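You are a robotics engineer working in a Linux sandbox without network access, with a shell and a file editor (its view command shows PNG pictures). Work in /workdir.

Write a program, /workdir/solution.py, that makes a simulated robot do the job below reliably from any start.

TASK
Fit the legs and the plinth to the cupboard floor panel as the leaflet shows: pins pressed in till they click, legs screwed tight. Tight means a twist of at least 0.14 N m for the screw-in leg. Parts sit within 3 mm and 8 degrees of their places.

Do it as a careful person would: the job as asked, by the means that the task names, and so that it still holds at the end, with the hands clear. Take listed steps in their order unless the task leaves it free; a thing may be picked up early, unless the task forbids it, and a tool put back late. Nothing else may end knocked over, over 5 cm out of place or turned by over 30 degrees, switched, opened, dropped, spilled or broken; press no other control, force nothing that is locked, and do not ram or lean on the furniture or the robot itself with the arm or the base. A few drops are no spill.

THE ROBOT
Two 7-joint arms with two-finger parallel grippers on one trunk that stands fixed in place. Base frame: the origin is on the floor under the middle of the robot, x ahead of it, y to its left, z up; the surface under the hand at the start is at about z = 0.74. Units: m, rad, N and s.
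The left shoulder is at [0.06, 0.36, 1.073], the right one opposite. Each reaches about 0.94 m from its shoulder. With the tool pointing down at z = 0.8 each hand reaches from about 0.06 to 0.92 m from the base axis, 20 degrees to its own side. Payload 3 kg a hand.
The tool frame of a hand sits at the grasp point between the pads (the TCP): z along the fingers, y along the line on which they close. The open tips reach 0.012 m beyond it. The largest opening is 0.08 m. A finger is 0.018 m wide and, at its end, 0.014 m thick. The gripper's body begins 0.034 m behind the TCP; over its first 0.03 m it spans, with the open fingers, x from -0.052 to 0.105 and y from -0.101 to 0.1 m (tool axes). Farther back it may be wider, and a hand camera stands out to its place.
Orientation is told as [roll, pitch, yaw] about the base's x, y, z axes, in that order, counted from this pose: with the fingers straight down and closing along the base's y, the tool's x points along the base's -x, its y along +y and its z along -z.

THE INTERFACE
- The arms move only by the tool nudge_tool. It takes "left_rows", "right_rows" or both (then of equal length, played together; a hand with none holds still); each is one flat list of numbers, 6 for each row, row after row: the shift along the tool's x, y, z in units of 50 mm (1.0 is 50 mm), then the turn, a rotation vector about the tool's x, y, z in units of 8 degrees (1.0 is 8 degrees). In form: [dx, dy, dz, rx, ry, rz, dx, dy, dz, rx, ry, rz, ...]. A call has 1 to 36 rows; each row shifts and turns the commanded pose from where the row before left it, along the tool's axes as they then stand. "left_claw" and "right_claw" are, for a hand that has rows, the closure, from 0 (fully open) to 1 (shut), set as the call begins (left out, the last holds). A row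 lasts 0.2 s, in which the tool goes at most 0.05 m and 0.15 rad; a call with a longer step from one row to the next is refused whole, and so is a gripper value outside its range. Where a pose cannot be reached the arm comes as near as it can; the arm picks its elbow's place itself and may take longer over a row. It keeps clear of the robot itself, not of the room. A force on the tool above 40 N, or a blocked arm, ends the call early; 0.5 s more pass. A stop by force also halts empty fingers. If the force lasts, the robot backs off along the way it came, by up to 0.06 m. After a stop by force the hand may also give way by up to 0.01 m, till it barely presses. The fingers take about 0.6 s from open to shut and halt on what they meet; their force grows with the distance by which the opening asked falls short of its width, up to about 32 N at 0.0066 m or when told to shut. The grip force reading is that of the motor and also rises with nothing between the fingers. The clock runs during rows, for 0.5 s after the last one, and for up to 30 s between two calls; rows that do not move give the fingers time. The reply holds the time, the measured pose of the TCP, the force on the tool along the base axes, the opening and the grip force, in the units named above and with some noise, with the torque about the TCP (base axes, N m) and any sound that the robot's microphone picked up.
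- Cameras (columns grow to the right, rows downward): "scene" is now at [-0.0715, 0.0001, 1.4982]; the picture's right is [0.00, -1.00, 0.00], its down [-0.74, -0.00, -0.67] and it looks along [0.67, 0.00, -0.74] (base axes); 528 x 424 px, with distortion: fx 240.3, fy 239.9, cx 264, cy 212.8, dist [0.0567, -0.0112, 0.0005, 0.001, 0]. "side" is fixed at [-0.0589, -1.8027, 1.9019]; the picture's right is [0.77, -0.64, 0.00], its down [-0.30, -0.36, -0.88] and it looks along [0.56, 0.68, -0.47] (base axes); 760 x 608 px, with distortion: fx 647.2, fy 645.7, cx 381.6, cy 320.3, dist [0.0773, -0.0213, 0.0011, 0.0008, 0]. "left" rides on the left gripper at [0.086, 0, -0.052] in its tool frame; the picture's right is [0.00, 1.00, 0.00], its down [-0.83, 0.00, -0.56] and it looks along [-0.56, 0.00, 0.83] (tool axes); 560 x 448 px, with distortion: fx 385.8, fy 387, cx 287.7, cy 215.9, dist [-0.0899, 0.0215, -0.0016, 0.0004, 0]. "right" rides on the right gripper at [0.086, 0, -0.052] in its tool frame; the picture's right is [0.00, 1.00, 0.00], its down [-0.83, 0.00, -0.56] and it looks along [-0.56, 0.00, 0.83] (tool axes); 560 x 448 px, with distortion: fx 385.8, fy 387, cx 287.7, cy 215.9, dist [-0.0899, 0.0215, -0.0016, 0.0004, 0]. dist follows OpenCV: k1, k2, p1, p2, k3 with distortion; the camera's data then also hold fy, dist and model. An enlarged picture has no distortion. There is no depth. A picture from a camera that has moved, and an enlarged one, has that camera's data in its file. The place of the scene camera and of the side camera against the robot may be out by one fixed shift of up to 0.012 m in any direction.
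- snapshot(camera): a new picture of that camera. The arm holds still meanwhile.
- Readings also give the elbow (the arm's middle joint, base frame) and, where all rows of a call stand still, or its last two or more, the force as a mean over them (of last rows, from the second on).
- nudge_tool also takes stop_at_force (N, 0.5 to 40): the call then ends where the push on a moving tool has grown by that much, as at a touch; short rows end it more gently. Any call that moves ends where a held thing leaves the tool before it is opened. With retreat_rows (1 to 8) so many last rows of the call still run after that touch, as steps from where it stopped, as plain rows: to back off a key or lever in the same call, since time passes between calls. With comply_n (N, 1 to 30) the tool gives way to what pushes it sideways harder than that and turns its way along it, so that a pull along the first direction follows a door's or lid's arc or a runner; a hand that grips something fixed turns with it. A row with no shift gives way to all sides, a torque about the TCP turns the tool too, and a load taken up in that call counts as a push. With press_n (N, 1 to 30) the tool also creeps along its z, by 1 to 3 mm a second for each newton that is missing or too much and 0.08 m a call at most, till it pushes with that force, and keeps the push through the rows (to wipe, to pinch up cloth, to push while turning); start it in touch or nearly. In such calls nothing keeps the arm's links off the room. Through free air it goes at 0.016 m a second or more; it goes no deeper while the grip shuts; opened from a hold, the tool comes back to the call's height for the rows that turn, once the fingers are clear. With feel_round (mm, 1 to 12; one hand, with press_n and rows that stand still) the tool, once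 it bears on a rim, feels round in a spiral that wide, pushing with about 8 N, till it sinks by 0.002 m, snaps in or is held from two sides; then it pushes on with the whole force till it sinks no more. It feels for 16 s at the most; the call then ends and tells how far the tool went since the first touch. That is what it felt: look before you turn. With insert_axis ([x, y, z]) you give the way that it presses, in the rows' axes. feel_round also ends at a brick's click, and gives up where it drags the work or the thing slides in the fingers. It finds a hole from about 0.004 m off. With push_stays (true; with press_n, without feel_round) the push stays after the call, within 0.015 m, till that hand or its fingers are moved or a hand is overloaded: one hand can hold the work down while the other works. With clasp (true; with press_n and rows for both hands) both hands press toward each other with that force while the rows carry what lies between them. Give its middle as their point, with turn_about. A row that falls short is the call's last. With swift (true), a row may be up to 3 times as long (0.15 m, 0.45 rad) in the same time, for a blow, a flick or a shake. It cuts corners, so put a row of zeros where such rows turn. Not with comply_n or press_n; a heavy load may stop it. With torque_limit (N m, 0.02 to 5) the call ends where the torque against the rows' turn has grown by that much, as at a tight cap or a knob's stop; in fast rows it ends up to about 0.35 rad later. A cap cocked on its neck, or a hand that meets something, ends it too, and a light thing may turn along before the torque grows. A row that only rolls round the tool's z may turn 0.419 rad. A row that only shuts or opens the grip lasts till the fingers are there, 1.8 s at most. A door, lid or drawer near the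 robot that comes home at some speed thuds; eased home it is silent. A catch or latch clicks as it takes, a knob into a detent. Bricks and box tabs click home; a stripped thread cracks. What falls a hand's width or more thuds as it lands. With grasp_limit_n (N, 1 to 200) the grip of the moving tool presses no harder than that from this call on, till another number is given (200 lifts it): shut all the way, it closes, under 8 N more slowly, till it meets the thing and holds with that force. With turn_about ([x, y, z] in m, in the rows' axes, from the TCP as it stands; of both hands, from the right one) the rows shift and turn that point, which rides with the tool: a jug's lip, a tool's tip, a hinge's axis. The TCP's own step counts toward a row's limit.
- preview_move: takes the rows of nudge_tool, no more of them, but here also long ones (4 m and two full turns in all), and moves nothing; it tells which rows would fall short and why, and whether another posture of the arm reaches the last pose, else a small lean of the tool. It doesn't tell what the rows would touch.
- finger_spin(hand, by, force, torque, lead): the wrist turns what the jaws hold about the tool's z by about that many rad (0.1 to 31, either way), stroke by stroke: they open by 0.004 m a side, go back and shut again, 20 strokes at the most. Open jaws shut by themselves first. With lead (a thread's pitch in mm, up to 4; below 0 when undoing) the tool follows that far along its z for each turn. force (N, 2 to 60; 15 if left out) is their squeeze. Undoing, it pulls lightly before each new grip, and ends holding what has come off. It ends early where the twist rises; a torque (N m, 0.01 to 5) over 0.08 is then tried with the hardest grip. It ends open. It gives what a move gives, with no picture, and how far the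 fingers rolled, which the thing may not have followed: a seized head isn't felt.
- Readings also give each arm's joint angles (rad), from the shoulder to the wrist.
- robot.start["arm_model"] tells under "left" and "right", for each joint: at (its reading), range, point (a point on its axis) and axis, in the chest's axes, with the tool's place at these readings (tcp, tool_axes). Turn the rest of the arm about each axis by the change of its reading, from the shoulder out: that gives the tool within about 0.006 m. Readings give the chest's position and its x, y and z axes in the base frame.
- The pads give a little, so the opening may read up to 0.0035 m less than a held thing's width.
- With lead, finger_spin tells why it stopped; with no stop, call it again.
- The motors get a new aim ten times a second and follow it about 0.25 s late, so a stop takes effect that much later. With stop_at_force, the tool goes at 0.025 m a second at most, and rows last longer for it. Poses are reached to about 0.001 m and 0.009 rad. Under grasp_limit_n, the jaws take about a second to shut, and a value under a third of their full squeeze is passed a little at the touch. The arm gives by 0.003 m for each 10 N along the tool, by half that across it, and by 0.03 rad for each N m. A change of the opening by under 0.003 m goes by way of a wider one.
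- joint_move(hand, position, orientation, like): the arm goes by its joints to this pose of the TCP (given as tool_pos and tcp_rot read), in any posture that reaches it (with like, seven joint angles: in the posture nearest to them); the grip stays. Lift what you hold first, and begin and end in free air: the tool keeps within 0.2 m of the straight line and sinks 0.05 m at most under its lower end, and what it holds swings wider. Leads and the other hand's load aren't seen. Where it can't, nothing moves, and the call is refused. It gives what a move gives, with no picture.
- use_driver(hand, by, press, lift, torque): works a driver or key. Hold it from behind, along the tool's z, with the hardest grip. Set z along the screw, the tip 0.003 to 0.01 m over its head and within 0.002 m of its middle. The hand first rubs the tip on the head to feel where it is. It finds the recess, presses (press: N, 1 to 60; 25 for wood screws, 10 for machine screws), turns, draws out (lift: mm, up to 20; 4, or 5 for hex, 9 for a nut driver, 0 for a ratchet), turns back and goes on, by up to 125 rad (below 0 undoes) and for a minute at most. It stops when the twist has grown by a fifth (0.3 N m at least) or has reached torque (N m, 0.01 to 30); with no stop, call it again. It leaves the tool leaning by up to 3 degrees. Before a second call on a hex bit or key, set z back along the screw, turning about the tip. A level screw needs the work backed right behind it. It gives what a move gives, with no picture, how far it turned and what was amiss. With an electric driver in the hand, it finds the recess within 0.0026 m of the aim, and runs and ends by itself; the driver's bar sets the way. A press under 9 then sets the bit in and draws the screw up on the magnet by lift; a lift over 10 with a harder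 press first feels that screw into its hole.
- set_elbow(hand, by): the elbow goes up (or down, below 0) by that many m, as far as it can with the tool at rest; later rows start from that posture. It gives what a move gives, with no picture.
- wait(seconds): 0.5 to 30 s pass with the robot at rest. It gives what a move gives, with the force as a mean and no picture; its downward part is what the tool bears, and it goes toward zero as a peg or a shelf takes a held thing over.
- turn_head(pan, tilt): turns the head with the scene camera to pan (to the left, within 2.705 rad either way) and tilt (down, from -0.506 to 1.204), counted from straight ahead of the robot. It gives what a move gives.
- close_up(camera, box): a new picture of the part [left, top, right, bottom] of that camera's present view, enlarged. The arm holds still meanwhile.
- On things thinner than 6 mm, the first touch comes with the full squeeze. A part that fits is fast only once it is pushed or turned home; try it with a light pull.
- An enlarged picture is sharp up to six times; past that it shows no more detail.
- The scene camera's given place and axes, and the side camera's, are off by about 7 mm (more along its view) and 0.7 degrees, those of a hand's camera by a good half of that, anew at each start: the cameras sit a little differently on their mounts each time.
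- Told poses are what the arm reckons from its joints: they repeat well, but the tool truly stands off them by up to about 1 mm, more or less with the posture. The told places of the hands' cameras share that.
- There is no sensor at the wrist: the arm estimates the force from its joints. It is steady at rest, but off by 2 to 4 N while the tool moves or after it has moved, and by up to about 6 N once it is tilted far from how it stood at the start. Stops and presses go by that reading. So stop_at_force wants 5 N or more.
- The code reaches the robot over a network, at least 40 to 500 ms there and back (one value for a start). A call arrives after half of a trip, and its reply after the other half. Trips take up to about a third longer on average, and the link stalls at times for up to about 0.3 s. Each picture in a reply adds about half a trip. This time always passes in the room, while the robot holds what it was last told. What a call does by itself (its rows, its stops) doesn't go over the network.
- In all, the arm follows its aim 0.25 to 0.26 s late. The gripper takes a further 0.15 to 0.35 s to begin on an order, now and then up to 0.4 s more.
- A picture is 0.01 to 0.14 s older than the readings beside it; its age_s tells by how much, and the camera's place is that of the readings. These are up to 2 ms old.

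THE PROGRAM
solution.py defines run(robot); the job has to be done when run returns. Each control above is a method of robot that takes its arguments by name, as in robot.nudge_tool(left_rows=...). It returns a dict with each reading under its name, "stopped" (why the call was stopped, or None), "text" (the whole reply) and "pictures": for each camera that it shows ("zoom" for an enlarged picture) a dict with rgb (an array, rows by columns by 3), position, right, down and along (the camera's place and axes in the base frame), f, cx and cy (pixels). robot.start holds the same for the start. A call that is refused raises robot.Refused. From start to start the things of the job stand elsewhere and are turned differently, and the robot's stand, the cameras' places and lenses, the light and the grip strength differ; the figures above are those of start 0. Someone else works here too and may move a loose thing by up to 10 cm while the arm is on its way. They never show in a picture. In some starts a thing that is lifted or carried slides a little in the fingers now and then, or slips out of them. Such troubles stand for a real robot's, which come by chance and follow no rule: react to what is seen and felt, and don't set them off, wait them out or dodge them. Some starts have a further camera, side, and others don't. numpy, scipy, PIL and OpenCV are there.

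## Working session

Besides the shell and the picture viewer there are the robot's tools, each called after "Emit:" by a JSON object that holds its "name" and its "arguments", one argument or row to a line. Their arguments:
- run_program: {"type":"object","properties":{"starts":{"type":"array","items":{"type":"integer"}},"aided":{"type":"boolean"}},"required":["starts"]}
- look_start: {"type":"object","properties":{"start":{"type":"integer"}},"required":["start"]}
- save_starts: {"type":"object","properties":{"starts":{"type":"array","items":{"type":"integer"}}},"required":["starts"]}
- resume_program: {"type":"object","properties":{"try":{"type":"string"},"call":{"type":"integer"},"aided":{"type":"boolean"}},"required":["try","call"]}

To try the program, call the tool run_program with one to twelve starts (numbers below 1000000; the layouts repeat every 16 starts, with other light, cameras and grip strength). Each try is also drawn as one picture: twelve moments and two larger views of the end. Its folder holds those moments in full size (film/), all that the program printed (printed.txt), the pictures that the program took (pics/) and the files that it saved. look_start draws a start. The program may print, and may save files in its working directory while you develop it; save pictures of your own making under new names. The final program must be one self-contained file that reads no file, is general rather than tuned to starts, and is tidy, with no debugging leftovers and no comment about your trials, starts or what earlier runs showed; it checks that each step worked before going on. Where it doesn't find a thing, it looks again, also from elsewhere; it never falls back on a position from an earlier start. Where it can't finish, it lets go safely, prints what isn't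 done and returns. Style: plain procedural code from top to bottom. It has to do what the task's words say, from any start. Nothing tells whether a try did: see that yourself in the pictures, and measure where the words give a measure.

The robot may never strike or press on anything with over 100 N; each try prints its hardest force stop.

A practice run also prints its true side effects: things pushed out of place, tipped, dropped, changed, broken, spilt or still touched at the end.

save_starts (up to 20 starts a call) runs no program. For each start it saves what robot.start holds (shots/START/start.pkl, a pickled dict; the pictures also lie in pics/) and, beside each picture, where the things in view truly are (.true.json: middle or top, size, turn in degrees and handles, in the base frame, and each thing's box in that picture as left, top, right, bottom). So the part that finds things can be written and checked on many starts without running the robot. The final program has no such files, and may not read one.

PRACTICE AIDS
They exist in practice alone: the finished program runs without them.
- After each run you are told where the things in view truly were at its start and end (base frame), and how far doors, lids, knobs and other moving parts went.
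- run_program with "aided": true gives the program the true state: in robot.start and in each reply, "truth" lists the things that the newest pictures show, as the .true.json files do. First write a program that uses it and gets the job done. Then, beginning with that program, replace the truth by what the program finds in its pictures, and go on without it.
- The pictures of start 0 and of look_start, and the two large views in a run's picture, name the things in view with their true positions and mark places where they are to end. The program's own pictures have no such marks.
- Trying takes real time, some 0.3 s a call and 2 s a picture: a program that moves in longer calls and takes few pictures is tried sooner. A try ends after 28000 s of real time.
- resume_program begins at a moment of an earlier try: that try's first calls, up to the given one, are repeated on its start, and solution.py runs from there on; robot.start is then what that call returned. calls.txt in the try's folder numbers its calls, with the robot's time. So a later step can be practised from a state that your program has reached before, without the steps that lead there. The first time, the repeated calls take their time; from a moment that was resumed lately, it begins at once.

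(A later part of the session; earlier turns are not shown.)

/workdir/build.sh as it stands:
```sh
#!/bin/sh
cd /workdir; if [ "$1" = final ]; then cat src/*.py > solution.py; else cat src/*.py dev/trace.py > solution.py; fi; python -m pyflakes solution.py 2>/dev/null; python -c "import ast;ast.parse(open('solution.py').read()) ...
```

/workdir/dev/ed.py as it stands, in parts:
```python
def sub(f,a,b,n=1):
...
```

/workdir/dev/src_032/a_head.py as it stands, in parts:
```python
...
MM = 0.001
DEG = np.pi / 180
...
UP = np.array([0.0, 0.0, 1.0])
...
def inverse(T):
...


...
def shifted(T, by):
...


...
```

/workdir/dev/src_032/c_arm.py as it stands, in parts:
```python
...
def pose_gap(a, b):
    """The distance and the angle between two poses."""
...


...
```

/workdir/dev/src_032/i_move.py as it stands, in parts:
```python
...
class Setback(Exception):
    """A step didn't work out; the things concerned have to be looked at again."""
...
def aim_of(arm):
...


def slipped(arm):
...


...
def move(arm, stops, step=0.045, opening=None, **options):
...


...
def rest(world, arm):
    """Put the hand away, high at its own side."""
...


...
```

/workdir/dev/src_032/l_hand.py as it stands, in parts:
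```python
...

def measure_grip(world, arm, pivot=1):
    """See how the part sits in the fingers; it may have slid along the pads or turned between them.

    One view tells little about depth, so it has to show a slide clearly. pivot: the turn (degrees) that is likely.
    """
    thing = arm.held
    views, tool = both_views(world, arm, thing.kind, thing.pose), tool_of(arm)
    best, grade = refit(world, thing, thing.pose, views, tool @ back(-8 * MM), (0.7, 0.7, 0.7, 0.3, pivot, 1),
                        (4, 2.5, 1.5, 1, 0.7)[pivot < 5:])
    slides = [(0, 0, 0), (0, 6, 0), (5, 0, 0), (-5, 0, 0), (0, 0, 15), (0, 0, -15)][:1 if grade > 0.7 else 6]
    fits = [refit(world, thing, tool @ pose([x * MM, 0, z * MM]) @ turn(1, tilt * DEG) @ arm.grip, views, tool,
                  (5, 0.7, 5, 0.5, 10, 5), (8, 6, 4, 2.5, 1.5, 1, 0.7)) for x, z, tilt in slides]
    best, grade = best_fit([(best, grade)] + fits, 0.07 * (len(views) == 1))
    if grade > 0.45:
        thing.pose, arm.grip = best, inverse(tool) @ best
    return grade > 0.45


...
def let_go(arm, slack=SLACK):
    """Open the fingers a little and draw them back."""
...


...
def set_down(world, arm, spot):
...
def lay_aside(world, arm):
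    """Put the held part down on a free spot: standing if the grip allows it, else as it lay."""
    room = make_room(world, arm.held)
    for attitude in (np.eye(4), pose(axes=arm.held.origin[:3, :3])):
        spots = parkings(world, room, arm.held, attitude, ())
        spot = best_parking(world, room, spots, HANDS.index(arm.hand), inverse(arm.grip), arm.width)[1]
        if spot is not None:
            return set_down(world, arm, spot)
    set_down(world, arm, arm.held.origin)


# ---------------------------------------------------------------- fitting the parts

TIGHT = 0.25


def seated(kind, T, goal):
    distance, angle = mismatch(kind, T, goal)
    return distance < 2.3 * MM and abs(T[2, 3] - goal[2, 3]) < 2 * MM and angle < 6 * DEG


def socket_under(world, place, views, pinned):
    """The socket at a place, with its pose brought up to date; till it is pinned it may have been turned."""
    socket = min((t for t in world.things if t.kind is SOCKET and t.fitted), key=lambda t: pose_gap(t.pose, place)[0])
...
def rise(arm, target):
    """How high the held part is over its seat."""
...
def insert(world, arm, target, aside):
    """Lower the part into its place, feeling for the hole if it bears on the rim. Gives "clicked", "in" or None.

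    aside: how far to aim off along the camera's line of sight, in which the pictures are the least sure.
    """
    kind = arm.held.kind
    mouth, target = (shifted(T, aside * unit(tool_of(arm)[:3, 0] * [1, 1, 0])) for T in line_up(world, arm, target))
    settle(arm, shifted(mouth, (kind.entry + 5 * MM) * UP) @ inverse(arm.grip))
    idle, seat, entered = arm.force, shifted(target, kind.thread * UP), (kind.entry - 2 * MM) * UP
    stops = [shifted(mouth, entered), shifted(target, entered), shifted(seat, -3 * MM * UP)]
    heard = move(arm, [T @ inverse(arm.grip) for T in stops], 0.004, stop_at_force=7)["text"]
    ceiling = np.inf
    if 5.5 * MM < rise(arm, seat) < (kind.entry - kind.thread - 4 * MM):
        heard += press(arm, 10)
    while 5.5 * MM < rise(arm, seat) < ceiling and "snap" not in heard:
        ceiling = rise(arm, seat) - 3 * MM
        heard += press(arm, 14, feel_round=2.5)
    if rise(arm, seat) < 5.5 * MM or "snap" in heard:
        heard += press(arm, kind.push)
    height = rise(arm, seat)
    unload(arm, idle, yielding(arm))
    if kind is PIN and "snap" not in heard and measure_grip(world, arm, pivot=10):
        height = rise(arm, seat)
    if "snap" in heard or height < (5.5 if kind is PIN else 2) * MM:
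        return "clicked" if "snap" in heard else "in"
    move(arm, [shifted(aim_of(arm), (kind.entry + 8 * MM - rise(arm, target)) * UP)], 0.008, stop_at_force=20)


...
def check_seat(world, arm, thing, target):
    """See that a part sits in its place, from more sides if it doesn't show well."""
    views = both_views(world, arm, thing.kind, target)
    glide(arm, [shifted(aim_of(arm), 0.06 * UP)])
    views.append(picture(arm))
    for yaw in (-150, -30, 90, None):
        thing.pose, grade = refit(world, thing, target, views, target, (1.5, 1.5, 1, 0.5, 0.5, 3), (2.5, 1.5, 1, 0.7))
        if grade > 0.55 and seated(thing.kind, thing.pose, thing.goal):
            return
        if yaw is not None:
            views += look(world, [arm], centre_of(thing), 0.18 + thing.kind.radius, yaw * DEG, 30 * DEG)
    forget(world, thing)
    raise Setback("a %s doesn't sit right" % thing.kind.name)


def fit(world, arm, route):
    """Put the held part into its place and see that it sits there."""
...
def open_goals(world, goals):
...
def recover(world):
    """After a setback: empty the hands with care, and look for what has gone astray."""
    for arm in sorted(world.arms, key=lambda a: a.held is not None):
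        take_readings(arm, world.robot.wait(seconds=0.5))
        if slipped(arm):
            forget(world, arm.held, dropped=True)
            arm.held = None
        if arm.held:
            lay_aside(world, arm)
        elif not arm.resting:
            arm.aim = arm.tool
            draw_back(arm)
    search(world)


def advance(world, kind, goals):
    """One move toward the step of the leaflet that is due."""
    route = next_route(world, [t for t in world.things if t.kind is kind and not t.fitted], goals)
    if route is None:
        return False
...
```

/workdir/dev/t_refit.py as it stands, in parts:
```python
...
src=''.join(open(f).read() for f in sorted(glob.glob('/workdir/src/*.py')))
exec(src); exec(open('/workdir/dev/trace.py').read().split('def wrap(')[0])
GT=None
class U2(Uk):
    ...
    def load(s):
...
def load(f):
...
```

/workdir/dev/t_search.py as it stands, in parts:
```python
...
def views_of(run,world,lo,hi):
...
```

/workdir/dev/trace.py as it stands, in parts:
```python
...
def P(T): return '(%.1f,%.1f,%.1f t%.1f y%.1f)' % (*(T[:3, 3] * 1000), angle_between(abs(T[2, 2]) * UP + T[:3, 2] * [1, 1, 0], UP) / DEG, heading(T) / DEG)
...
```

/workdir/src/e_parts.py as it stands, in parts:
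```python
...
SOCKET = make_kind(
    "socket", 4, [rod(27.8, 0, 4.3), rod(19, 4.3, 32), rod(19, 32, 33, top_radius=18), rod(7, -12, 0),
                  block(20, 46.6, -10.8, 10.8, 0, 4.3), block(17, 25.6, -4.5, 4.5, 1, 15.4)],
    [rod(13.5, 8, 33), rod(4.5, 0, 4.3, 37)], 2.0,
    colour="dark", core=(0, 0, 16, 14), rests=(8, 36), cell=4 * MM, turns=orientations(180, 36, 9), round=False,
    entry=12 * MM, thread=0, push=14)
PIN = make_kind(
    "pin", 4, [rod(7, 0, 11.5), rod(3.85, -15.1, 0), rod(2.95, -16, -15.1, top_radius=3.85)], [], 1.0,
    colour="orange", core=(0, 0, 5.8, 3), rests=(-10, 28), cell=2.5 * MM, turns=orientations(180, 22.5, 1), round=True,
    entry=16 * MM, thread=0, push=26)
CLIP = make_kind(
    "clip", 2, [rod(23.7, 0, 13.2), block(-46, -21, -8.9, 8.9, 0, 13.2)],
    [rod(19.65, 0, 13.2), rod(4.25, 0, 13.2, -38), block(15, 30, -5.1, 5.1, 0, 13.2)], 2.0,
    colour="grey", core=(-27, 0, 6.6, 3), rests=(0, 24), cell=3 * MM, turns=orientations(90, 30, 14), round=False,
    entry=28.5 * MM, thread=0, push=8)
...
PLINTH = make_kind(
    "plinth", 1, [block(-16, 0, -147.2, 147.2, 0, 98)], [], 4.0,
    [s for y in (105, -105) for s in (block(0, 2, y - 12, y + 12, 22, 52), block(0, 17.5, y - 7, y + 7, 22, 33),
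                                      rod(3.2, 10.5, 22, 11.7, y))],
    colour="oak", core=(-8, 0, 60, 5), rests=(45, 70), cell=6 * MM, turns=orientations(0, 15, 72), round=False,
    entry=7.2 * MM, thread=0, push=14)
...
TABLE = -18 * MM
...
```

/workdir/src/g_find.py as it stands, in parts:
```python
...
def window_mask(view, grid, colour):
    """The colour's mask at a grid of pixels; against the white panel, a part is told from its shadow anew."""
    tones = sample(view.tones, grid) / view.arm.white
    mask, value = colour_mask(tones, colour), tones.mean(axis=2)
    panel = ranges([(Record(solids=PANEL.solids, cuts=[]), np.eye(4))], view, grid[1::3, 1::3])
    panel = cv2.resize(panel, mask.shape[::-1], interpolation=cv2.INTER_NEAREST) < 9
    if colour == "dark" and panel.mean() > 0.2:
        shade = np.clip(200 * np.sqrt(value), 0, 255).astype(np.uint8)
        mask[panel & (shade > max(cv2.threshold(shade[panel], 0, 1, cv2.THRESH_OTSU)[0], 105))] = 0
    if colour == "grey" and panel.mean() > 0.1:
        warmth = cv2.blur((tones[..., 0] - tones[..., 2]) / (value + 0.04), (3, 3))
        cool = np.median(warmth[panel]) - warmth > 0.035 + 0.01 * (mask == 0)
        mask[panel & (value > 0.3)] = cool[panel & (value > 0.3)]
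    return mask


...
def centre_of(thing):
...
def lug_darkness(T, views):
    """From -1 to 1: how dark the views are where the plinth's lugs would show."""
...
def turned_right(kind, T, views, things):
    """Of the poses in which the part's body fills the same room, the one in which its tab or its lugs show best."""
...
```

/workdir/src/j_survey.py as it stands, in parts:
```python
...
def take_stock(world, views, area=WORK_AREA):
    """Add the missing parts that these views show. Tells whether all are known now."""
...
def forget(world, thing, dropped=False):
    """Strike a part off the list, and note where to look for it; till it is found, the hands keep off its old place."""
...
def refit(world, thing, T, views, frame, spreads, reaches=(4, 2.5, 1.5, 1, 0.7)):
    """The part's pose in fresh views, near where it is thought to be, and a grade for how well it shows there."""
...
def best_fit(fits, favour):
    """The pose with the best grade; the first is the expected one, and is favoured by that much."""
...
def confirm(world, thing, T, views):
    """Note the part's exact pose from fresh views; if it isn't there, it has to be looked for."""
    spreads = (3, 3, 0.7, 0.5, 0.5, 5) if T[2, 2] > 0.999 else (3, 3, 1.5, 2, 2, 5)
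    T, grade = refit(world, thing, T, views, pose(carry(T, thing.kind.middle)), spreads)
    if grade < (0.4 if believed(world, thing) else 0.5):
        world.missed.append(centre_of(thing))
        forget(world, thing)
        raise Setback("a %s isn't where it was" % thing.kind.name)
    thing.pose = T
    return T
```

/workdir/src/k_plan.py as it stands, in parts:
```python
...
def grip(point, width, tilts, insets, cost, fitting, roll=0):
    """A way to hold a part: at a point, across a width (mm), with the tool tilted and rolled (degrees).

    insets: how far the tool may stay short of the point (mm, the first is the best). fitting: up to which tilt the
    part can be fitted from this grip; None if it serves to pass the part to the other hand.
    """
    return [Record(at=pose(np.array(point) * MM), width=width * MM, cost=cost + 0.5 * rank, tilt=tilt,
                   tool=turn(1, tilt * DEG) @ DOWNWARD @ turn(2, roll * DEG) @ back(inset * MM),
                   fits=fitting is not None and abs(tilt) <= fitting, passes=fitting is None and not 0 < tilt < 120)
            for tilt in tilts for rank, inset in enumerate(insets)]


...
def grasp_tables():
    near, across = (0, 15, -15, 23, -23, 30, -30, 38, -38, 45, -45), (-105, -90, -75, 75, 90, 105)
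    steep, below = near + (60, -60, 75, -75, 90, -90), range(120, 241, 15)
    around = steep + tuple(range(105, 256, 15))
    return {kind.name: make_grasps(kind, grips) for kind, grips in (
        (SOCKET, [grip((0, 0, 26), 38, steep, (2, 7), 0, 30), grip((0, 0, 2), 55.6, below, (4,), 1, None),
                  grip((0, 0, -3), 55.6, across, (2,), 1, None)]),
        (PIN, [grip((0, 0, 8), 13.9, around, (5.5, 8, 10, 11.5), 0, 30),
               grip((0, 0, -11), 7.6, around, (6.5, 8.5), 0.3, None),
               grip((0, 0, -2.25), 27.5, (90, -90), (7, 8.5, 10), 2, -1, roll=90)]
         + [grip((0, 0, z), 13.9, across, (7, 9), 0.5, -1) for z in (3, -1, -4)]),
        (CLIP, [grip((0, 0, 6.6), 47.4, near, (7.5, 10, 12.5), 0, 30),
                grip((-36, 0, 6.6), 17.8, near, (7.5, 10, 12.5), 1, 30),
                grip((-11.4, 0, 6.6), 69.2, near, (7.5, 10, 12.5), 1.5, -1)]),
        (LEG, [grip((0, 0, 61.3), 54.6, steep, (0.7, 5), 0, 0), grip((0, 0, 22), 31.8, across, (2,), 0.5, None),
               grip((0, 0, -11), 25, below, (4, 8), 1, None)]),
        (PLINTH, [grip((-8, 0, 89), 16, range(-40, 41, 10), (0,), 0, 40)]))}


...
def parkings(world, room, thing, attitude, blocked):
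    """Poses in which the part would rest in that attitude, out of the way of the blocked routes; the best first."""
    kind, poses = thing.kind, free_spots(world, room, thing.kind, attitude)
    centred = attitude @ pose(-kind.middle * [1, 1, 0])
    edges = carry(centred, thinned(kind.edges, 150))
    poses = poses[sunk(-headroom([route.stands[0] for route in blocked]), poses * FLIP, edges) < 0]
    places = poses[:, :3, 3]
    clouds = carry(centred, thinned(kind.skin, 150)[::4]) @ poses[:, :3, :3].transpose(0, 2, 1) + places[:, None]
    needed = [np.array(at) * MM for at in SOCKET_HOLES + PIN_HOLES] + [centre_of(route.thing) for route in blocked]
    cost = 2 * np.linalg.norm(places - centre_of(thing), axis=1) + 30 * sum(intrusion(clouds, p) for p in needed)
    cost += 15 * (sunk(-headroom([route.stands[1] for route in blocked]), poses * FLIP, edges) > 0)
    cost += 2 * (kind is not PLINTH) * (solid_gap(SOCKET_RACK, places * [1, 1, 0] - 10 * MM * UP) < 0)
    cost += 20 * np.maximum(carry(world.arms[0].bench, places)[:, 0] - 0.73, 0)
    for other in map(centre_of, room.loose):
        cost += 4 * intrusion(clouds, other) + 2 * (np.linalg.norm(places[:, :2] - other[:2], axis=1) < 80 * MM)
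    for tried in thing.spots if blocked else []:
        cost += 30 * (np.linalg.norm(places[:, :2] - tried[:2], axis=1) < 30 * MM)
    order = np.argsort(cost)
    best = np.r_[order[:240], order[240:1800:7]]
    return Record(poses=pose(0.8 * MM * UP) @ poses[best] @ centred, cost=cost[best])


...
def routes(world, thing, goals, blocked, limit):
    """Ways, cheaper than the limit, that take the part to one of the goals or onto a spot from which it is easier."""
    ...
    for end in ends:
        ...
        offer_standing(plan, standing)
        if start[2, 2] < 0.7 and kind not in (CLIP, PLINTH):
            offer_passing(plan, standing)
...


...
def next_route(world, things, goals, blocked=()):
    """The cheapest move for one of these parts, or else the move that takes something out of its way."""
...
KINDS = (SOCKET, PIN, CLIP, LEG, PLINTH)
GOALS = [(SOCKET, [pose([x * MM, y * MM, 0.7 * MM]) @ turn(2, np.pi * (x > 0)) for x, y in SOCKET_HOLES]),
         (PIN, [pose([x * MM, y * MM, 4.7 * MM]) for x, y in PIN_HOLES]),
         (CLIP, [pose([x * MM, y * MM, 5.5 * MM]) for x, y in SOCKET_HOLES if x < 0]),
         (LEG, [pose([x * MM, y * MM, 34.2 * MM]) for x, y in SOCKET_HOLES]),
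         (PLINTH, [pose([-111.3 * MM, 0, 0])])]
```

View /workdir/v/a.png

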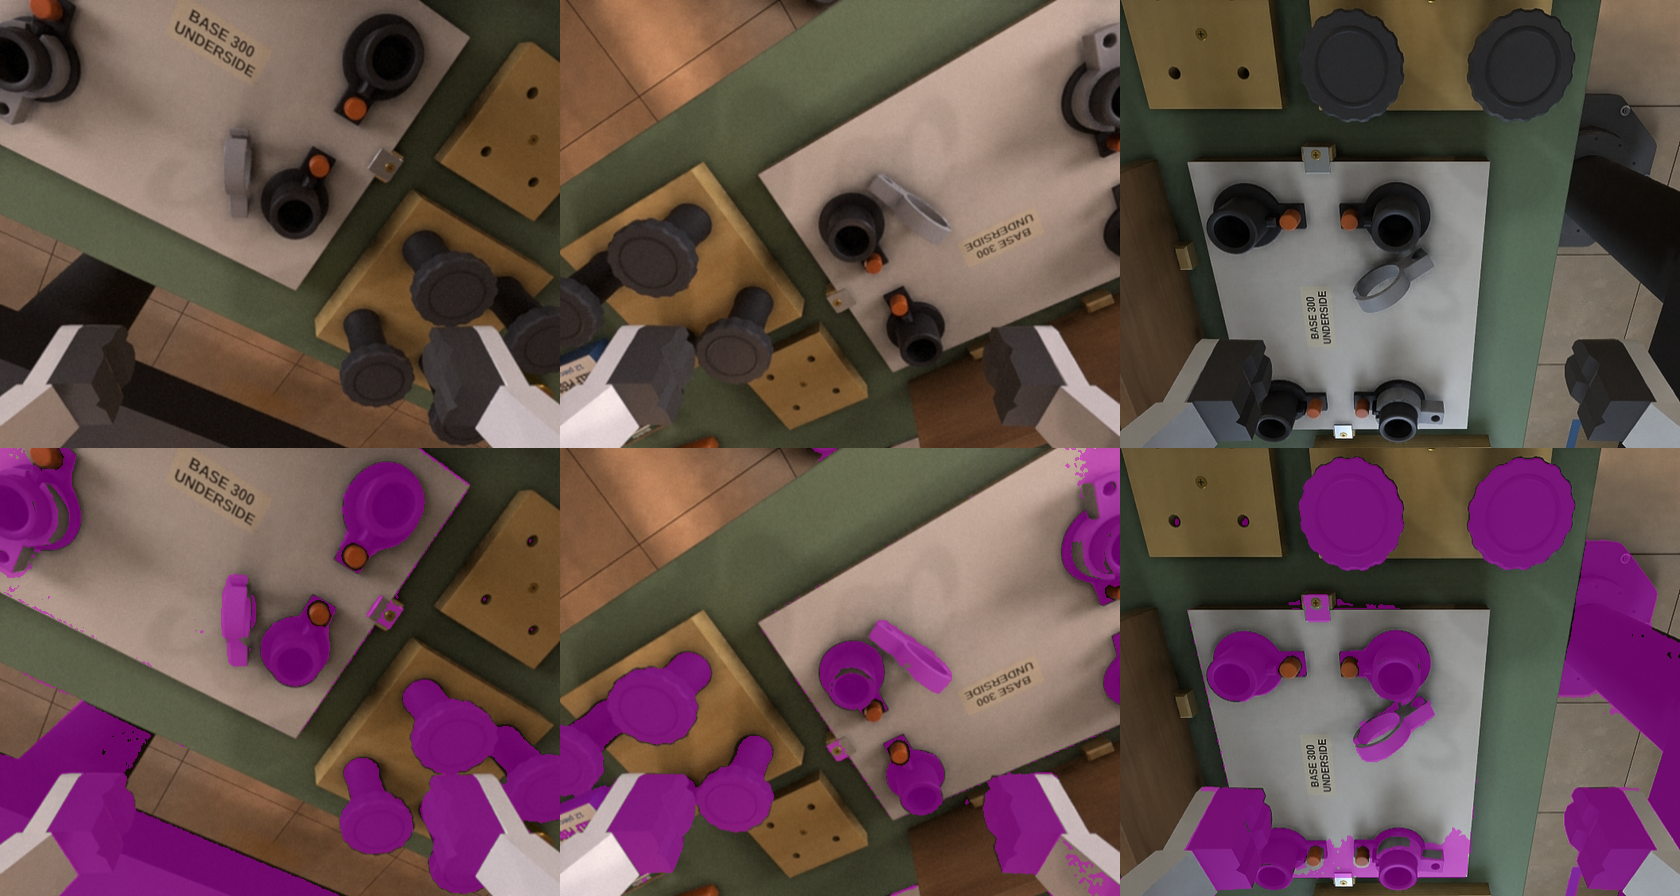

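```bash
cd /workdir; cat > /tmp/e3.py <<'P'
import sys; sys.path.insert(0,'/workdir/dev')
from ed import sub
sub('src/g_find.py','0.035 + 0.01 * (mask == 0)','np.where(mask, 0.035, 0.07)')
# a part that lies turned otherwise than it seemed
sub('src/j_survey.py','''    thing.pose = T
    return T
''','''    thing.pose = T
    if grade < 0.75 and thing.kind in (SOCKET, CLIP):
        turned = turned_right(thing.kind, T, views, [t for t in world.things if t is not thing])
        if pose_gap(T, turned)[1] > 12 * DEG and refit(world, thing, turned, views, turned, spreads)[1] > grade + 0.08:
            thing.pose = turned
            raise Setback("a %s lies turned otherwise than it seemed" % thing.kind.name)
    return T
''')
# grip measure
sub('src/l_hand.py','''def measure_grip(world, arm, pivot=1):
    """See how the part sits in the fingers; it may have slid along the pads or turned between them.

    One view tells little about depth, so it has to show a slide clearly. pivot: the turn (degrees) that is likely.
    """''','''def measure_grip(world, arm, pivot=1, doubt=0.07):
    """See how the part sits in the fingers; it may have slid along the pads or turned between them.

    pivot: the turn (degrees) that is likely. doubt: how clearly a single view, poor in depth, has to show a slide.
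    """''')
sub('src/l_hand.py','''    best, grade = best_fit([(best, grade)] + fits, 0.07 * (len(views) == 1))
''','''    fits = [fit for fit in fits if pose_gap(fit[0] @ inverse(arm.grip), tool)[0] < 14 * MM]
    best, grade = best_fit([(best, grade)] + fits, doubt * (len(views) == 1))
''')
sub('src/l_hand.py','''    if kind is PIN and "snap" not in heard and measure_grip(world, arm, pivot=10):
        height = rise(arm, seat)
    if "snap" in heard or height < (5.5 if kind is PIN else 2) * MM:
        return "clicked" if "snap" in heard else "in"
''','''    if "snap" in heard:
        return "clicked"
    if (kind is PIN or height > 2 * MM) and measure_grip(world, arm, 10 if kind is PIN else 1, 0.07 * (kind is PIN)):
        height = rise(arm, seat)
    if height < (5.5 if kind.round else 2) * MM:
        return "in"
''')
sub('src/l_hand.py','''        if grade > 0.55 and seated(thing.kind, thing.pose, thing.goal):
''','''        backward = thing.kind is PLINTH and lug_darkness(thing.pose, views) < -0.4
        if grade > 0.55 and seated(thing.kind, thing.pose, thing.goal) and not backward:
''')
sub('src/l_hand.py','''    set_down(world, arm, arm.held.origin)
''','''    set_down(world, arm, arm.held.origin)


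def empty_hand(world, arm):
    """Lay the held part aside; if that fails, lower it gently where it is."""
    thing = arm.held
    try:
        lay_aside(world, arm)
    except (Setback, world.robot.Refused):
        if not arm.held or slipped(arm):
            raise
        move(arm, [shifted(aim_of(arm), (TABLE - aim_of(arm)[2, 3]) * UP)], 0.01, stop_at_force=6)
        let_go(arm)
        forget(world, thing)
''')
sub('src/l_hand.py','''        if arm.held:
            lay_aside(world, arm)
        elif not arm.resting:''','''        if arm.held:
            empty_hand(world, arm)
        elif not arm.resting:''')
sub('src/l_hand.py','''    try:
        if arm.held:
            lay_aside(world, arm)
    except (Setback, world.robot.Refused):
        if arm.held:
            move(arm, [shifted(aim_of(arm), -0.35 * UP)], 0.01, stop_at_force=6)
            let_go(arm)
    try:
        rest(world, arm)
    except (Setback, world.robot.Refused) as setback:
        print("Setback:", setback)
''','''    for step in [empty_hand] * bool(arm.held) + [rest]:
        try:
            step(world, arm)
        except (Setback, world.robot.Refused) as setback:
            print("Setback:", setback)
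            arm.held = None
''')
P
python /tmp/e3.py; ./build.sh; cat > dev/t_z.py <<'P'
import sys;sys.path.insert(0,'/workdir/dev'); args=sys.argv[1:]; sys.argv=sys.argv[:1]
import t_refit; from t_search import *
for a in args:
    run,st,lo,hi,kn=a.split(','); kind={k.name:k for k in KINDS}[kn]
    w=U2(open(f'/workdir/runs/{run}/dbg/state{int(st):03d}.pkl','rb')).load(); views=views_of(run,w,int(lo),int(hi)); w.grasps=grasp_tables()
    w.things=[t for t in w.things if t.fitted or t.kind is not kind]; w.ghosts=[]
    take_stock(w,views); print([(P(t.pose),round(t.grade,2)) for t in w.things if t.kind is kind and not t.fitted])
    for n in range(4):
        kind_,goals=[(k,open_goals(w,gs)) for k,gs in GOALS if open_goals(w,gs)][0]
        if kind_ is not kind: break
        r=next_route(w,[t for t in w.things if t.kind is kind and not t.fitted],goals)
        if not r: print('STUCK'); break
        if r.sliding: print('SLIDE',P(r.thing.pose),P(r.target),P(r.stands[0][1])); break
        G=w.grasps[r.thing.kind.name]
        print(r.thing.kind.name,P(r.thing.pose),r.arm.hand,'c%.1f'%r.cost,'w%.0f'%(G.width[r.grasp]*1000),'tool',P(r.start@G.approach[r.grasp]),'HAND'*(r.meeting is not None),'PARK'*(r.goal is None),'->',P(r.target))
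        r.thing.pose=r.target; r.thing.spots.append(centre_of(r.thing))
        if r.goal is not None: r.thing.fitted=True; r.thing.goal=r.goal
P
export OMP_NUM_THREADS=1 OPENBLAS_NUM_THREADS=1; python dev/t_z.py 032_start8,392,383,392,clip 032_start8,404,395,404,clip 032_start8,417,407,417,clip & python dev/t_z.py 032_start7,672,662,672,clip; wait
```

```text
2309 solution.py
[('(113.5,277.6,-17.7 t0.3 y-0.2)', np.float64(0.91)), ('(53.0,158.4,0.1 t2.9 y-37.7)', np.float64(0.81))]
clip (113.5,277.6,-17.7 t0.3 y-0.2) left c0.0 w47 tool (113.5,277.6,-3.6 t0.0 y179.8)   -> (-61.5,105.0,5.5 t0.0 y0.0)
clip (53.0,158.4,0.1 t2.9 y-37.7) left c4.0 w47 tool (53.0,159.1,14.2 t2.9 y132.3)  PARK -> (110.1,205.8,-17.2 t0.0 y30.0)
clip (110.1,205.8,-17.2 t0.0 y30.0) left c2.0 w47 tool (110.1,205.8,-3.1 t0.0 y70.0)   -> (-61.5,-105.0,5.5 t0.0 y0.0)
[('(-51.8,-45.0,23.4 t89.6 y26.0)', np.float64(0.77))]
SLIDE (-51.8,-45.0,23.4 t89.6 y26.0) (-121.1,-5.0,23.4 t89.6 y26.0) (-8.0,-85.1,23.4 t0.0 y-150.0)
[('(-51.7,-44.7,23.1 t89.9 y25.8)', np.float64(0.81))]
SLIDE (-51.7,-44.7,23.1 t89.9 y25.8) (-121.0,-4.7,23.1 t89.9 y25.8) (-7.9,-84.8,23.2 t0.0 y-150.0)
[('(-46.1,-56.7,23.8 t89.3 y25.8)', np.float64(0.82))]
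SLIDE (-46.1,-56.7,23.8 t89.3 y25.8) (-86.1,-56.7,23.8 t89.3 y25.8) (9.0,-55.5,23.9 t0.0 y-120.0)
```

```bash
cd /workdir; cat > /tmp/e4.py <<'P'
import sys; sys.path.insert(0,'/workdir/dev')
from ed import sub
sub('src/k_plan.py','''                grip((-11.4, 0, 6.6), 69.2, near, (7.5, 10, 12.5), 1.5, -1)]),''','''                grip((-11.4, 0, 6.6), 69.2, near, (7.5, 10, 12.5), 1.5, -1),
                grip((0, 0, 6.6), 13.2, (90, -90), (26,), 1, None, roll=90)]),''')
sub('src/k_plan.py','kind not in (CLIP, PLINTH)','kind is not PLINTH')
P
python /tmp/e4.py; ./build.sh; export OMP_NUM_THREADS=1 OPENBLAS_NUM_THREADS=1; python dev/t_z.py 032_start8,392,383,392,clip 032_start8,404,395,404,clip & python dev/t_z.py 032_start8,417,407,417,clip; wait; grep -n "^ROUTE\|^SETBACK\|^CHAOS\|^STOCK\|^FORGET" runs/032_start9/log.txt | cut -c1-190 | tail -48
```

```text
2310 solution.py
[('(-46.1,-56.7,23.8 t89.3 y25.8)', np.float64(0.82))]
clip (-46.1,-56.7,23.8 t89.3 y25.8) right c9.6 w13 tool (-48.6,-50.9,49.9 t0.8 y-154.0) HAND  -> (-61.5,-105.0,5.5 t0.0 y0.0)
[('(-51.8,-45.0,23.4 t89.6 y26.0)', np.float64(0.77))]
clip (-51.8,-45.0,23.4 t89.6 y26.0) right c10.2 w13 tool (-48.9,-50.8,49.4 t0.4 y-154.1)  PARK -> (-71.0,-39.2,24.7 t89.6 y176.0)
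clip (-71.0,-39.2,24.7 t89.6 y176.0) right c19.2 w13 tool (-70.6,-32.8,50.7 t0.4 y-4.1)  PARK -> (-71.0,-39.2,24.7 t89.6 y176.0)
clip (-71.0,-39.2,24.7 t89.6 y176.0) right c28.2 w13 tool (-70.6,-32.8,50.7 t0.4 y-4.1)  PARK -> (-71.0,-39.2,24.7 t89.6 y176.0)
clip (-71.0,-39.2,24.7 t89.6 y176.0) right c37.2 w13 tool (-70.6,-32.8,50.7 t0.4 y-4.1)  PARK -> (-71.0,-39.2,24.7 t89.6 y176.0)
[('(-51.7,-44.7,23.1 t89.9 y25.8)', np.float64(0.81))]
clip (-51.7,-44.7,23.1 t89.9 y25.8) right c10.2 w13 tool (-48.7,-50.5,49.1 t0.5 y-154.2)  PARK -> (-69.9,-44.8,24.6 t89.9 y-154.2)
clip (-69.9,-44.8,24.6 t89.9 y-154.2) right c19.2 w13 tool (-72.9,-39.0,50.6 t0.5 y25.8)  PARK -> (-69.9,-44.8,24.6 t89.9 y-154.2)
clip (-69.9,-44.8,24.6 t89.9 y-154.2) right c28.2 w13 tool (-72.9,-39.0,50.6 t0.5 y25.8)  PARK -> (-69.9,-44.8,24.6 t89.9 y-154.2)
clip (-69.9,-44.8,24.6 t89.9 y-154.2) right c37.2 w13 tool (-72.9,-39.0,50.6 t0.5 y25.8)  PARK -> (-69.9,-44.8,24.6 t89.9 y-154.2)
601:FORGET leg (22.6,-342.3,66.8 t0.0 y1.2)
606:STOCK True le(42.2,-326.4,2.8 t68.5 y77.5)0.78
608:ROUTE leg (113.2,-335.6,3.6 t0.4 y59.3) right c0.4 tool (113.2,-335.6,65.6 t0.0 y-60.0) mis0 w54   -> (61.5,-105.0,34.2 t0.0 y-120.0) real 1176 cpu 218
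652:ROUTE leg (-131.2,-218.0,8.9 t0.3 y64.5) right c0.4 tool (-131.2,-218.0,70.9 t0.0 y-30.0) mis0 w54   -> (-61.5,-105.0,34.2 t0.0 y-150.0) real 1289 cpu 222
664:SETBACK a leg has slipped out of the right hand
667:FORGET leg (-131.8,-218.3,71.5 t0.6 y-1.1)
673:FORGET leg (42.2,-326.4,2.8 t68.5 y77.5)
674:STOCK False le(46.8,-369.2,-1.5 t80.5 y-62.6)0.75
679:STOCK False 
683:STOCK False 
688:STOCK False 
690:ROUTE plinth (-40.0,260.8,-1.2 t0.0 y-90.1) left c9.4 tool (-40.0,268.8,87.8 t0.0 y-0.1) mis0 w16  PARK -> (180.8,120.0,-17.2 t0.0 y180.0) real 1394 cpu 247
720:ROUTE leg (70.0,385.4,-0.2 t79.9 y38.1) left c6.4 tool (113.1,342.8,11.1 t22.0 y130.0) mis59 w54  PARK -> (-160.0,0.0,4.3 t0.0 y120.0) real 1442 cpu 252
731:SETBACK a leg has slipped out of the left hand
734:FORGET leg (81.3,382.2,62.0 t80.0 y135.7)
743:STOCK False le(108.4,379.8,0.6 t80.2 y6.1)0.62
747:STOCK False 
749:ROUTE leg (108.4,379.8,0.6 t80.2 y6.1) left c8.0 tool (124.1,319.6,15.5 t27.5 y116.3) mis59 w54  PARK -> (-160.0,0.0,4.3 t0.0 y90.0) real 1504 cpu 266
771:CHAOS leg (101.1,367.1,90.4 t78.9 y108.3)
774:SETBACK a leg has slipped out of the left hand
777:FORGET leg (101.7,367.1,159.0 t79.2 y109.5)
782:STOCK False le(37.7,373.3,0.5 t80.8 y52.5)0.61
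786:STOCK False 
788:ROUTE leg (37.7,373.3,0.5 t80.8 y52.5) left c6.2 tool (-22.8,367.6,10.9 t22.8 y-169.2) mis59 w54  PARK -> (60.0,320.0,4.3 t0.0 y-150.0) real 1579 cpu 284
791:FORGET leg (37.7,373.3,0.5 t80.8 y52.5)
792:SETBACK a leg isn't where it was
800:STOCK False le(37.6,373.2,-0.3 t79.7 y-46.4)0.62
804:STOCK False 
806:ROUTE leg (37.6,373.2,-0.3 t79.7 y-46.4) left c6.2 tool (-22.7,367.4,11.3 t21.8 y-169.2) mis59 w54  PARK -> (60.0,320.0,4.3 t0.0 y-150.0) real 1635 cpu 294
831:ROUTE leg (62.4,321.3,5.6 t0.2 y-150.3) left c0.0 tool (62.4,321.3,67.6 t0.0 y-180.0) mis0 w54   -> (61.5,105.0,34.2 t0.0 y0.0) real 1678 cpu 297
851:CHAOS leg (62.0,105.2,116.9 t0.2 y-0.1)
854:SETBACK a leg has slipped out of the left hand
857:FORGET leg (61.6,105.2,95.4 t0.2 y-0.1)
862:STOCK False le(62.0,104.5,45.6 t0.2 y-15.0)0.79
866:STOCK False 
868:ROUTE leg (62.0,104.5,45.6 t0.2 y-15.0) left c0.0 tool (62.0,104.5,107.6 t0.0 y-180.0) mis0 w54   -> (61.5,105.0,34.2 t0.0 y0.0) real 1742 cpu 311
912:ROUTE slide leg (46.8,-369.2,-1.5 t80.5 y-62.6) right (-8.2,-368.5,6.7 t0.0 y-90.0) -> (83.8,-368.5,6.7 t0.0 y-90.0) cpu 315
919:FORGET leg (126.8,-369.2,-1.5 t80.5 y-62.6)
920:SETBACK a leg lay where no hand could take it
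927:STOCK False le(119.5,-368.1,0.4 t80.3 y-43.1)0.80
932:STOCK False 
934:ROUTE leg (119.5,-368.1,0.4 t80.3 y-43.1) right c5.3 tool (141.4,-368.0,6.1 t5.3 y-179.6) mis75 w31 HAND  -> (-61.5,105.0,34.2 t0.0 y0.0) real 1896 cpu 323
1002:ROUTE none []
1033:STOCK False pl(196.9,119.4,-18.3 t0.1 y0.3)0.86
1035:ROUTE none []
1066:STOCK False pl(196.7,119.6,-17.9 t0.1 y0.3)0.85
1068:ROUTE none []
1107:STOCK False pl(196.7,119.7,-18.0 t0.1 y0.3)0.84
```

```bash
cd /workdir; cat > /tmp/e5.py <<'P'
import sys; sys.path.insert(0,'/workdir/dev')
from ed import sub
sub('src/k_plan.py','''                   fits=fitting is not None and abs(tilt) <= fitting, passes=fitting is None and not 0 < tilt < 120)''','''                   fits=fitting is not None and abs(tilt) <= fitting,
                   passes=fitting is None and (roll > 0 or not 0 < tilt < 120))''')
P
python /tmp/e5.py; ./build.sh; export OMP_NUM_THREADS=1 OPENBLAS_NUM_THREADS=1; python dev/t_z.py 032_start8,392,383,392,clip 032_start8,404,395,404,clip & python dev/t_z.py 032_start8,417,407,417,clip; wait; cat dev/t_drop.py
```

```text
2311 solution.py
[('(-46.1,-56.7,23.8 t89.3 y25.8)', np.float64(0.82))]
clip (-46.1,-56.7,23.8 t89.3 y25.8) right c9.3 w13 tool (-48.6,-50.9,49.9 t0.8 y26.0) HAND  -> (-61.5,-105.0,5.5 t0.0 y0.0)
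[('(-51.8,-45.0,23.4 t89.6 y26.0)', np.float64(0.77))]
clip (-51.8,-45.0,23.4 t89.6 y26.0) right c10.2 w13 tool (-48.9,-50.8,49.4 t0.4 y-154.1)  PARK -> (-71.0,-39.2,24.7 t89.6 y176.0)
leg (-131.3,-218.1,8.8 t0.3 y28.7) right c4.2 w55 tool (-131.3,-218.1,70.8 t0.0 y100.0)  PARK -> (100.0,-240.0,20.3 t0.0 y0.0)
clip (-71.0,-39.2,24.7 t89.6 y176.0) right c7.2 w13 tool (-83.6,-31.9,47.2 t30.3 y-4.3) HAND  -> (-61.5,-105.0,5.5 t0.0 y0.0)
[('(-51.7,-44.7,23.1 t89.9 y25.8)', np.float64(0.81))]
clip (-51.7,-44.7,23.1 t89.9 y25.8) right c10.2 w13 tool (-48.7,-50.5,49.1 t0.5 y-154.2)  PARK -> (-69.9,-44.8,24.6 t89.9 y-154.2)
leg (-131.3,-218.1,8.8 t0.3 y28.7) right c4.2 w55 tool (-131.3,-218.1,70.8 t0.0 y100.0)  PARK -> (100.0,-240.0,20.3 t0.0 y150.0)
clip (-69.9,-44.8,24.6 t89.9 y-154.2) right c8.3 w13 tool (-72.9,-39.0,50.6 t0.5 y25.8) HAND  -> (-61.5,-105.0,5.5 t0.0 y0.0)
import sys; sys.path.insert(0,'/workdir/dev'); a=sys.argv[1:]; sys.argv=sys.argv[:1]
import t_syn; from t_syn import *
COM={'socket':(2,0,12),'pin':(0,0,2.3),'clip':(-7,0,6.6),'leg':(0,0,34),'plinth':(-8,0,49)}
def stable(kind,r):
    pts=kind.edges[ConvexHull(kind.edges).vertices]-np.array(COM[kind.name])*MM
    d=unit(r.normal(size=3)); h=lambda d:(pts@d.T).max(axis=0)
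    for s in np.geomspace(0.08,0.002,80):
        c=np.vstack([d,unit(d+s*r.normal(size=(40,3)))]); d=c[h(c).argmin()]
    return swung(np.eye(4),d,-UP)
def world_for(seed,kind):
    r=np.random.default_rng(seed); w=U2(open(F[int(r.integers(16))],'rb')).load(); w.grasps=GR
    for k,goals in GOALS:
        mine=[t for t in w.things if t.kind is k]; order=r.permutation(len(goals))
        n=len(goals) if k is not kind else int(r.integers(len(goals)))
        for t,i in zip(mine[:n],order): t.pose=t.goal=goals[i]; t.fitted=True
        if k is kind: thing=mine[-1]; w.things=[t for t in w.things if t.kind is not k or t.fitted or t is thing]; break
    others=[t for t in w.things if t is not thing]
    others=[t for t in others if t.fitted or not any(f.fitted and np.linalg.norm((centre_of(f)-centre_of(t))[:2])<0.05 for f in others)]
    w.things=others+[thing]; H=heights_with(w,others); level=np.where(HOLLOW|footprint(CLUTTER),np.float32(-1),w.ground)
    att=stable(kind,r)
    while True:
        T=turn(2,r.uniform(0,7))@att; T=shifted(T,np.r_[r.uniform(-.2,.26),r.uniform(-.38,.36),0]-carry(T,kind.middle)*[1,1,0])
        pts=carry(T,kind.skin); foot=pts[pts[:,2]<pts[:,2].min()+1*MM]; z=level.take(cells(foot))
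        if z.min()<-0.1 or np.ptp(z)>1*MM or z.max()>0.01: continue
        T=shifted(T,(z.max()-pts[:,2].min())*UP); pts=carry(T,kind.skin)
        if (H.take(cells(pts))>pts[:,2]+1*MM).any(): continue
        b=carry(w.arms[0].bench,carry(T,kind.middle))
        if np.hypot(b[0]-0.06,abs(b[1])-0.36)>0.87: continue
        thing.pose=T; return w,thing
def play1(w,thing):
    out=[]
    for n in range(8):
        goals=open_goals(w,[g for k,g in GOALS if k is thing.kind][0]); r=next_route(w,[thing],goals)
        if not r: return 'STUCK',out
        if r.sliding:
            t=r.thing; by=r.target[:3,3]-t.pose[:3,3]; out.append('%s-slide(%d,%d)L%.0f'%(t.kind.name[:3],*(by[:2]*1000),angle_between(-r.stands[0][1][:3,2],UP)/DEG))
            t.pose=shifted(r.target,UP*sunk(-widened(-make_room(w,t).heights,3*CELL),r.target[None],t.kind.skin)[0]); t.spots=[]; continue
        t=r.thing; out.append('%s%s%s'%(t.kind.name[:3],'H'*(r.meeting is not None),'P'*(r.goal is None))+'w%.0f'%(w.grasps[t.kind.name].width[r.grasp]*1000))
        if r.goal is not None: return 'ok',out
        t.pose=r.target; t.spots.append(centre_of(t))
    return 'LOOP',out
if __name__=='__main__':
  kind={k.name:k for k in KINDS}[a[0]]
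  for seed in (range(int(a[1]),int(a[2])) if ',' not in a[1] else [int(x) for x in a[1].split(',') if x]):
    w,t=world_for(seed,kind); c=centre_of(t)*1000; tilt=angle_between(t.pose[:3,2],UP)/DEG; az=np.arctan2(t.pose[1,2],t.pose[0,2])/DEG; t0=time.time()
    with open('/workdir/dev/w/drop_%s%d.pkl'%(kind.name,seed),'wb') as f: STATE.world=w; Pk(f).dump(w)
    res,out=play1(w,t)
    if res=='ok': os.remove('/workdir/dev/w/drop_%s%d.pkl'%(kind.name,seed))
    print(kind.name,seed,res,'t%.0f az%.0f'%(tilt,az),'at(%d,%d,%d)'%tuple(c),'b(%d,%d)'%(*(w.arms[0].bench[:2,3]*1000),),' '.join(out),'%.0fs'%(time.time()-t0),flush=True)
```

```bash
cd /workdir; rm -f dev/chaos; echo /workdir/runs/032_start8/dbg/state392.pkl > dev/resume.txt; ./build.sh
```

```text
2311 solution.py
```

Emit:
{"name": "resume_program", "arguments": {
  "try": "032_start8",
  "call": 392
}}

```text
start 8: the program ran to its end; ended at 1709 s after 278 calls; force stops 0; side effects: none; picture: runs/033_start8/film.png
truly, at the start (base frame, m): leg socket middle [0.376, -0.042, 0.762], turned -10.0 degrees; leg socket middle [0.387, 0.097, 0.768], turned 64.0 degrees; leg socket middle [0.533, 0.234, 0.767], turned -93.0 degrees; leg socket middle [0.622, 0.117, 0.761], turned -77.0 degrees; grey ring clip middle [0.638, 0.235, 0.747], turned 21.0 degrees; grey ring clip middle [0.749, 0.219, 0.747], turned 176.0 degrees; short oak plinth middle [0.697, -0.07, 0.789], turned -90.0 degrees; orange locking pin middle [0.376, -0.154, 0.754], turned -81.0 degrees; orange locking pin middle [0.726, -0.291, 0.754], turned -32.0 degrees; orange locking pin middle [0.58, -0.23, 0.754], turned 170.0 degrees; orange locking pin middle [0.696, -0.438, 0.754], turned -65.0 degrees;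 screw-in leg middle [0.41, -0.288, 0.789], turned -90.0 degrees; screw-in leg middle [0.41, -0.375, 0.789], turned -90.0 degrees; screw-in leg middle [0.5, -0.288, 0.789], turned -90.0 degrees; screw-in leg middle [0.5, -0.375, 0.789], turned -90.0 degrees; oil bottle middle [0.57, -0.503, 0.753], turned -86.0 degrees
truly, at the end (base frame, m): leg socket middle [0.489, -0.175, 0.769], turned -91.0 degrees; leg socket middle [0.594, -0.175, 0.769], turned 90.0 degrees; leg socket middle [0.489, 0.035, 0.769], turned -89.0 degrees; leg socket middle [0.593, 0.035, 0.769], turned 91.0 degrees; grey ring clip middle [0.469, 0.035, 0.77], turned -92.0 degrees; grey ring clip middle [0.469, -0.175, 0.77], turned 89.0 degrees; short oak plinth middle [0.432, -0.07, 0.807], turned -90.0 degrees; orange locking pin middle [0.517, 0.035, 0.762], turned 156.0 degrees; orange locking pin middle [0.566, 0.035, 0.761], turned -12.0 degrees; orange locking pin middle [0.517, -0.175, 0.762], turned -141.0 degrees; orange locking pin middle [0.566, -0.175, 0.761], turned 145.0 degrees; screw-in leg middle [0.603, -0.176, 0.814], turned -25.0 degrees; screw-in leg middle [0.48, 0.035, 0.814], turned 4.0 degrees; screw-in leg middle [0.603, 0.035, 0.814], turned 156.0 degrees; screw-in leg middle [0.48, -0.175, 0.814], turned 162.0 degrees; repair wax middle [0.41, -0.5, 0.751], turned -82.0 degrees
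Setback: a clip isn't where it was
Setback: a plinth has slipped out of the right hand
```

```bash
cd /workdir && ls && ls dev && cat build.sh && wc -l src/*.py && ls dev/chaos 2>/dev/null; cat dev/resume.txt 2>/dev/null
```

```text
build.sh
dev
pics
runs
shots
solution.py
src
start0
v
base0.py
cal0.py
cal15.pkl
cals.pkl
cals2.pkl
common.py
dbg2.py
dbg_plan.py
ed.py
lay.py
lg.sh
ls_things.py
m_col.py
m_hand.py
m_leaf.py
m_plinth.py
m_plinth2.py
m_racks.py
m_stands.py
meas.py
meas2.py
mo.py
mont.py
ortho.py
ov.sh
plinths.pkl
resume.txt
seen.py
sh.py
showlog.py
showsurvey.py
src_023
src_027
src_028
src_032
st_ins.py
st_pin.py
survey.py
survey2.py
t_arm.py
t_cal.py
t_cal2.py
t_col.py
t_det.py
t_drop.py
t_far.py
t_ik.py
t_lay.py
t_mask.py
t_next.py
t_pinfit.py
t_pins.py
t_pl.py
t_pl2.py
t_plan.py
t_refit.py
t_search.py
t_syn.py
t_views.py
t_x.py
t_y.py
t_z.py
trace.py
truths.pkl
w
x1.py
x2.py
x3.py
x_base.py
y1.py
y_base.py
z1.py
#!/bin/sh
cd /workdir; if [ "$1" = final ]; then cat src/*.py > solution.py; else cat src/*.py dev/trace.py > solution.py; fi; python -m pyflakes solution.py 2>/dev/null; python -c "import ast;ast.parse(open('solution.py').read())"; wc -l solution.py
    87 src/a_head.py
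   137 src/b_shape.py
   146 src/c_arm.py
   103 src/d_edge.py
   100 src/e_parts.py
    74 src/f_view.py
   290 src/g_find.py
    65 src/h_room.py
   189 src/i_move.py
   121 src/j_survey.py
   428 src/k_plan.py
   452 src/l_hand.py
  2192 total
/workdir/runs/032_start8/dbg/state392.pkl
```

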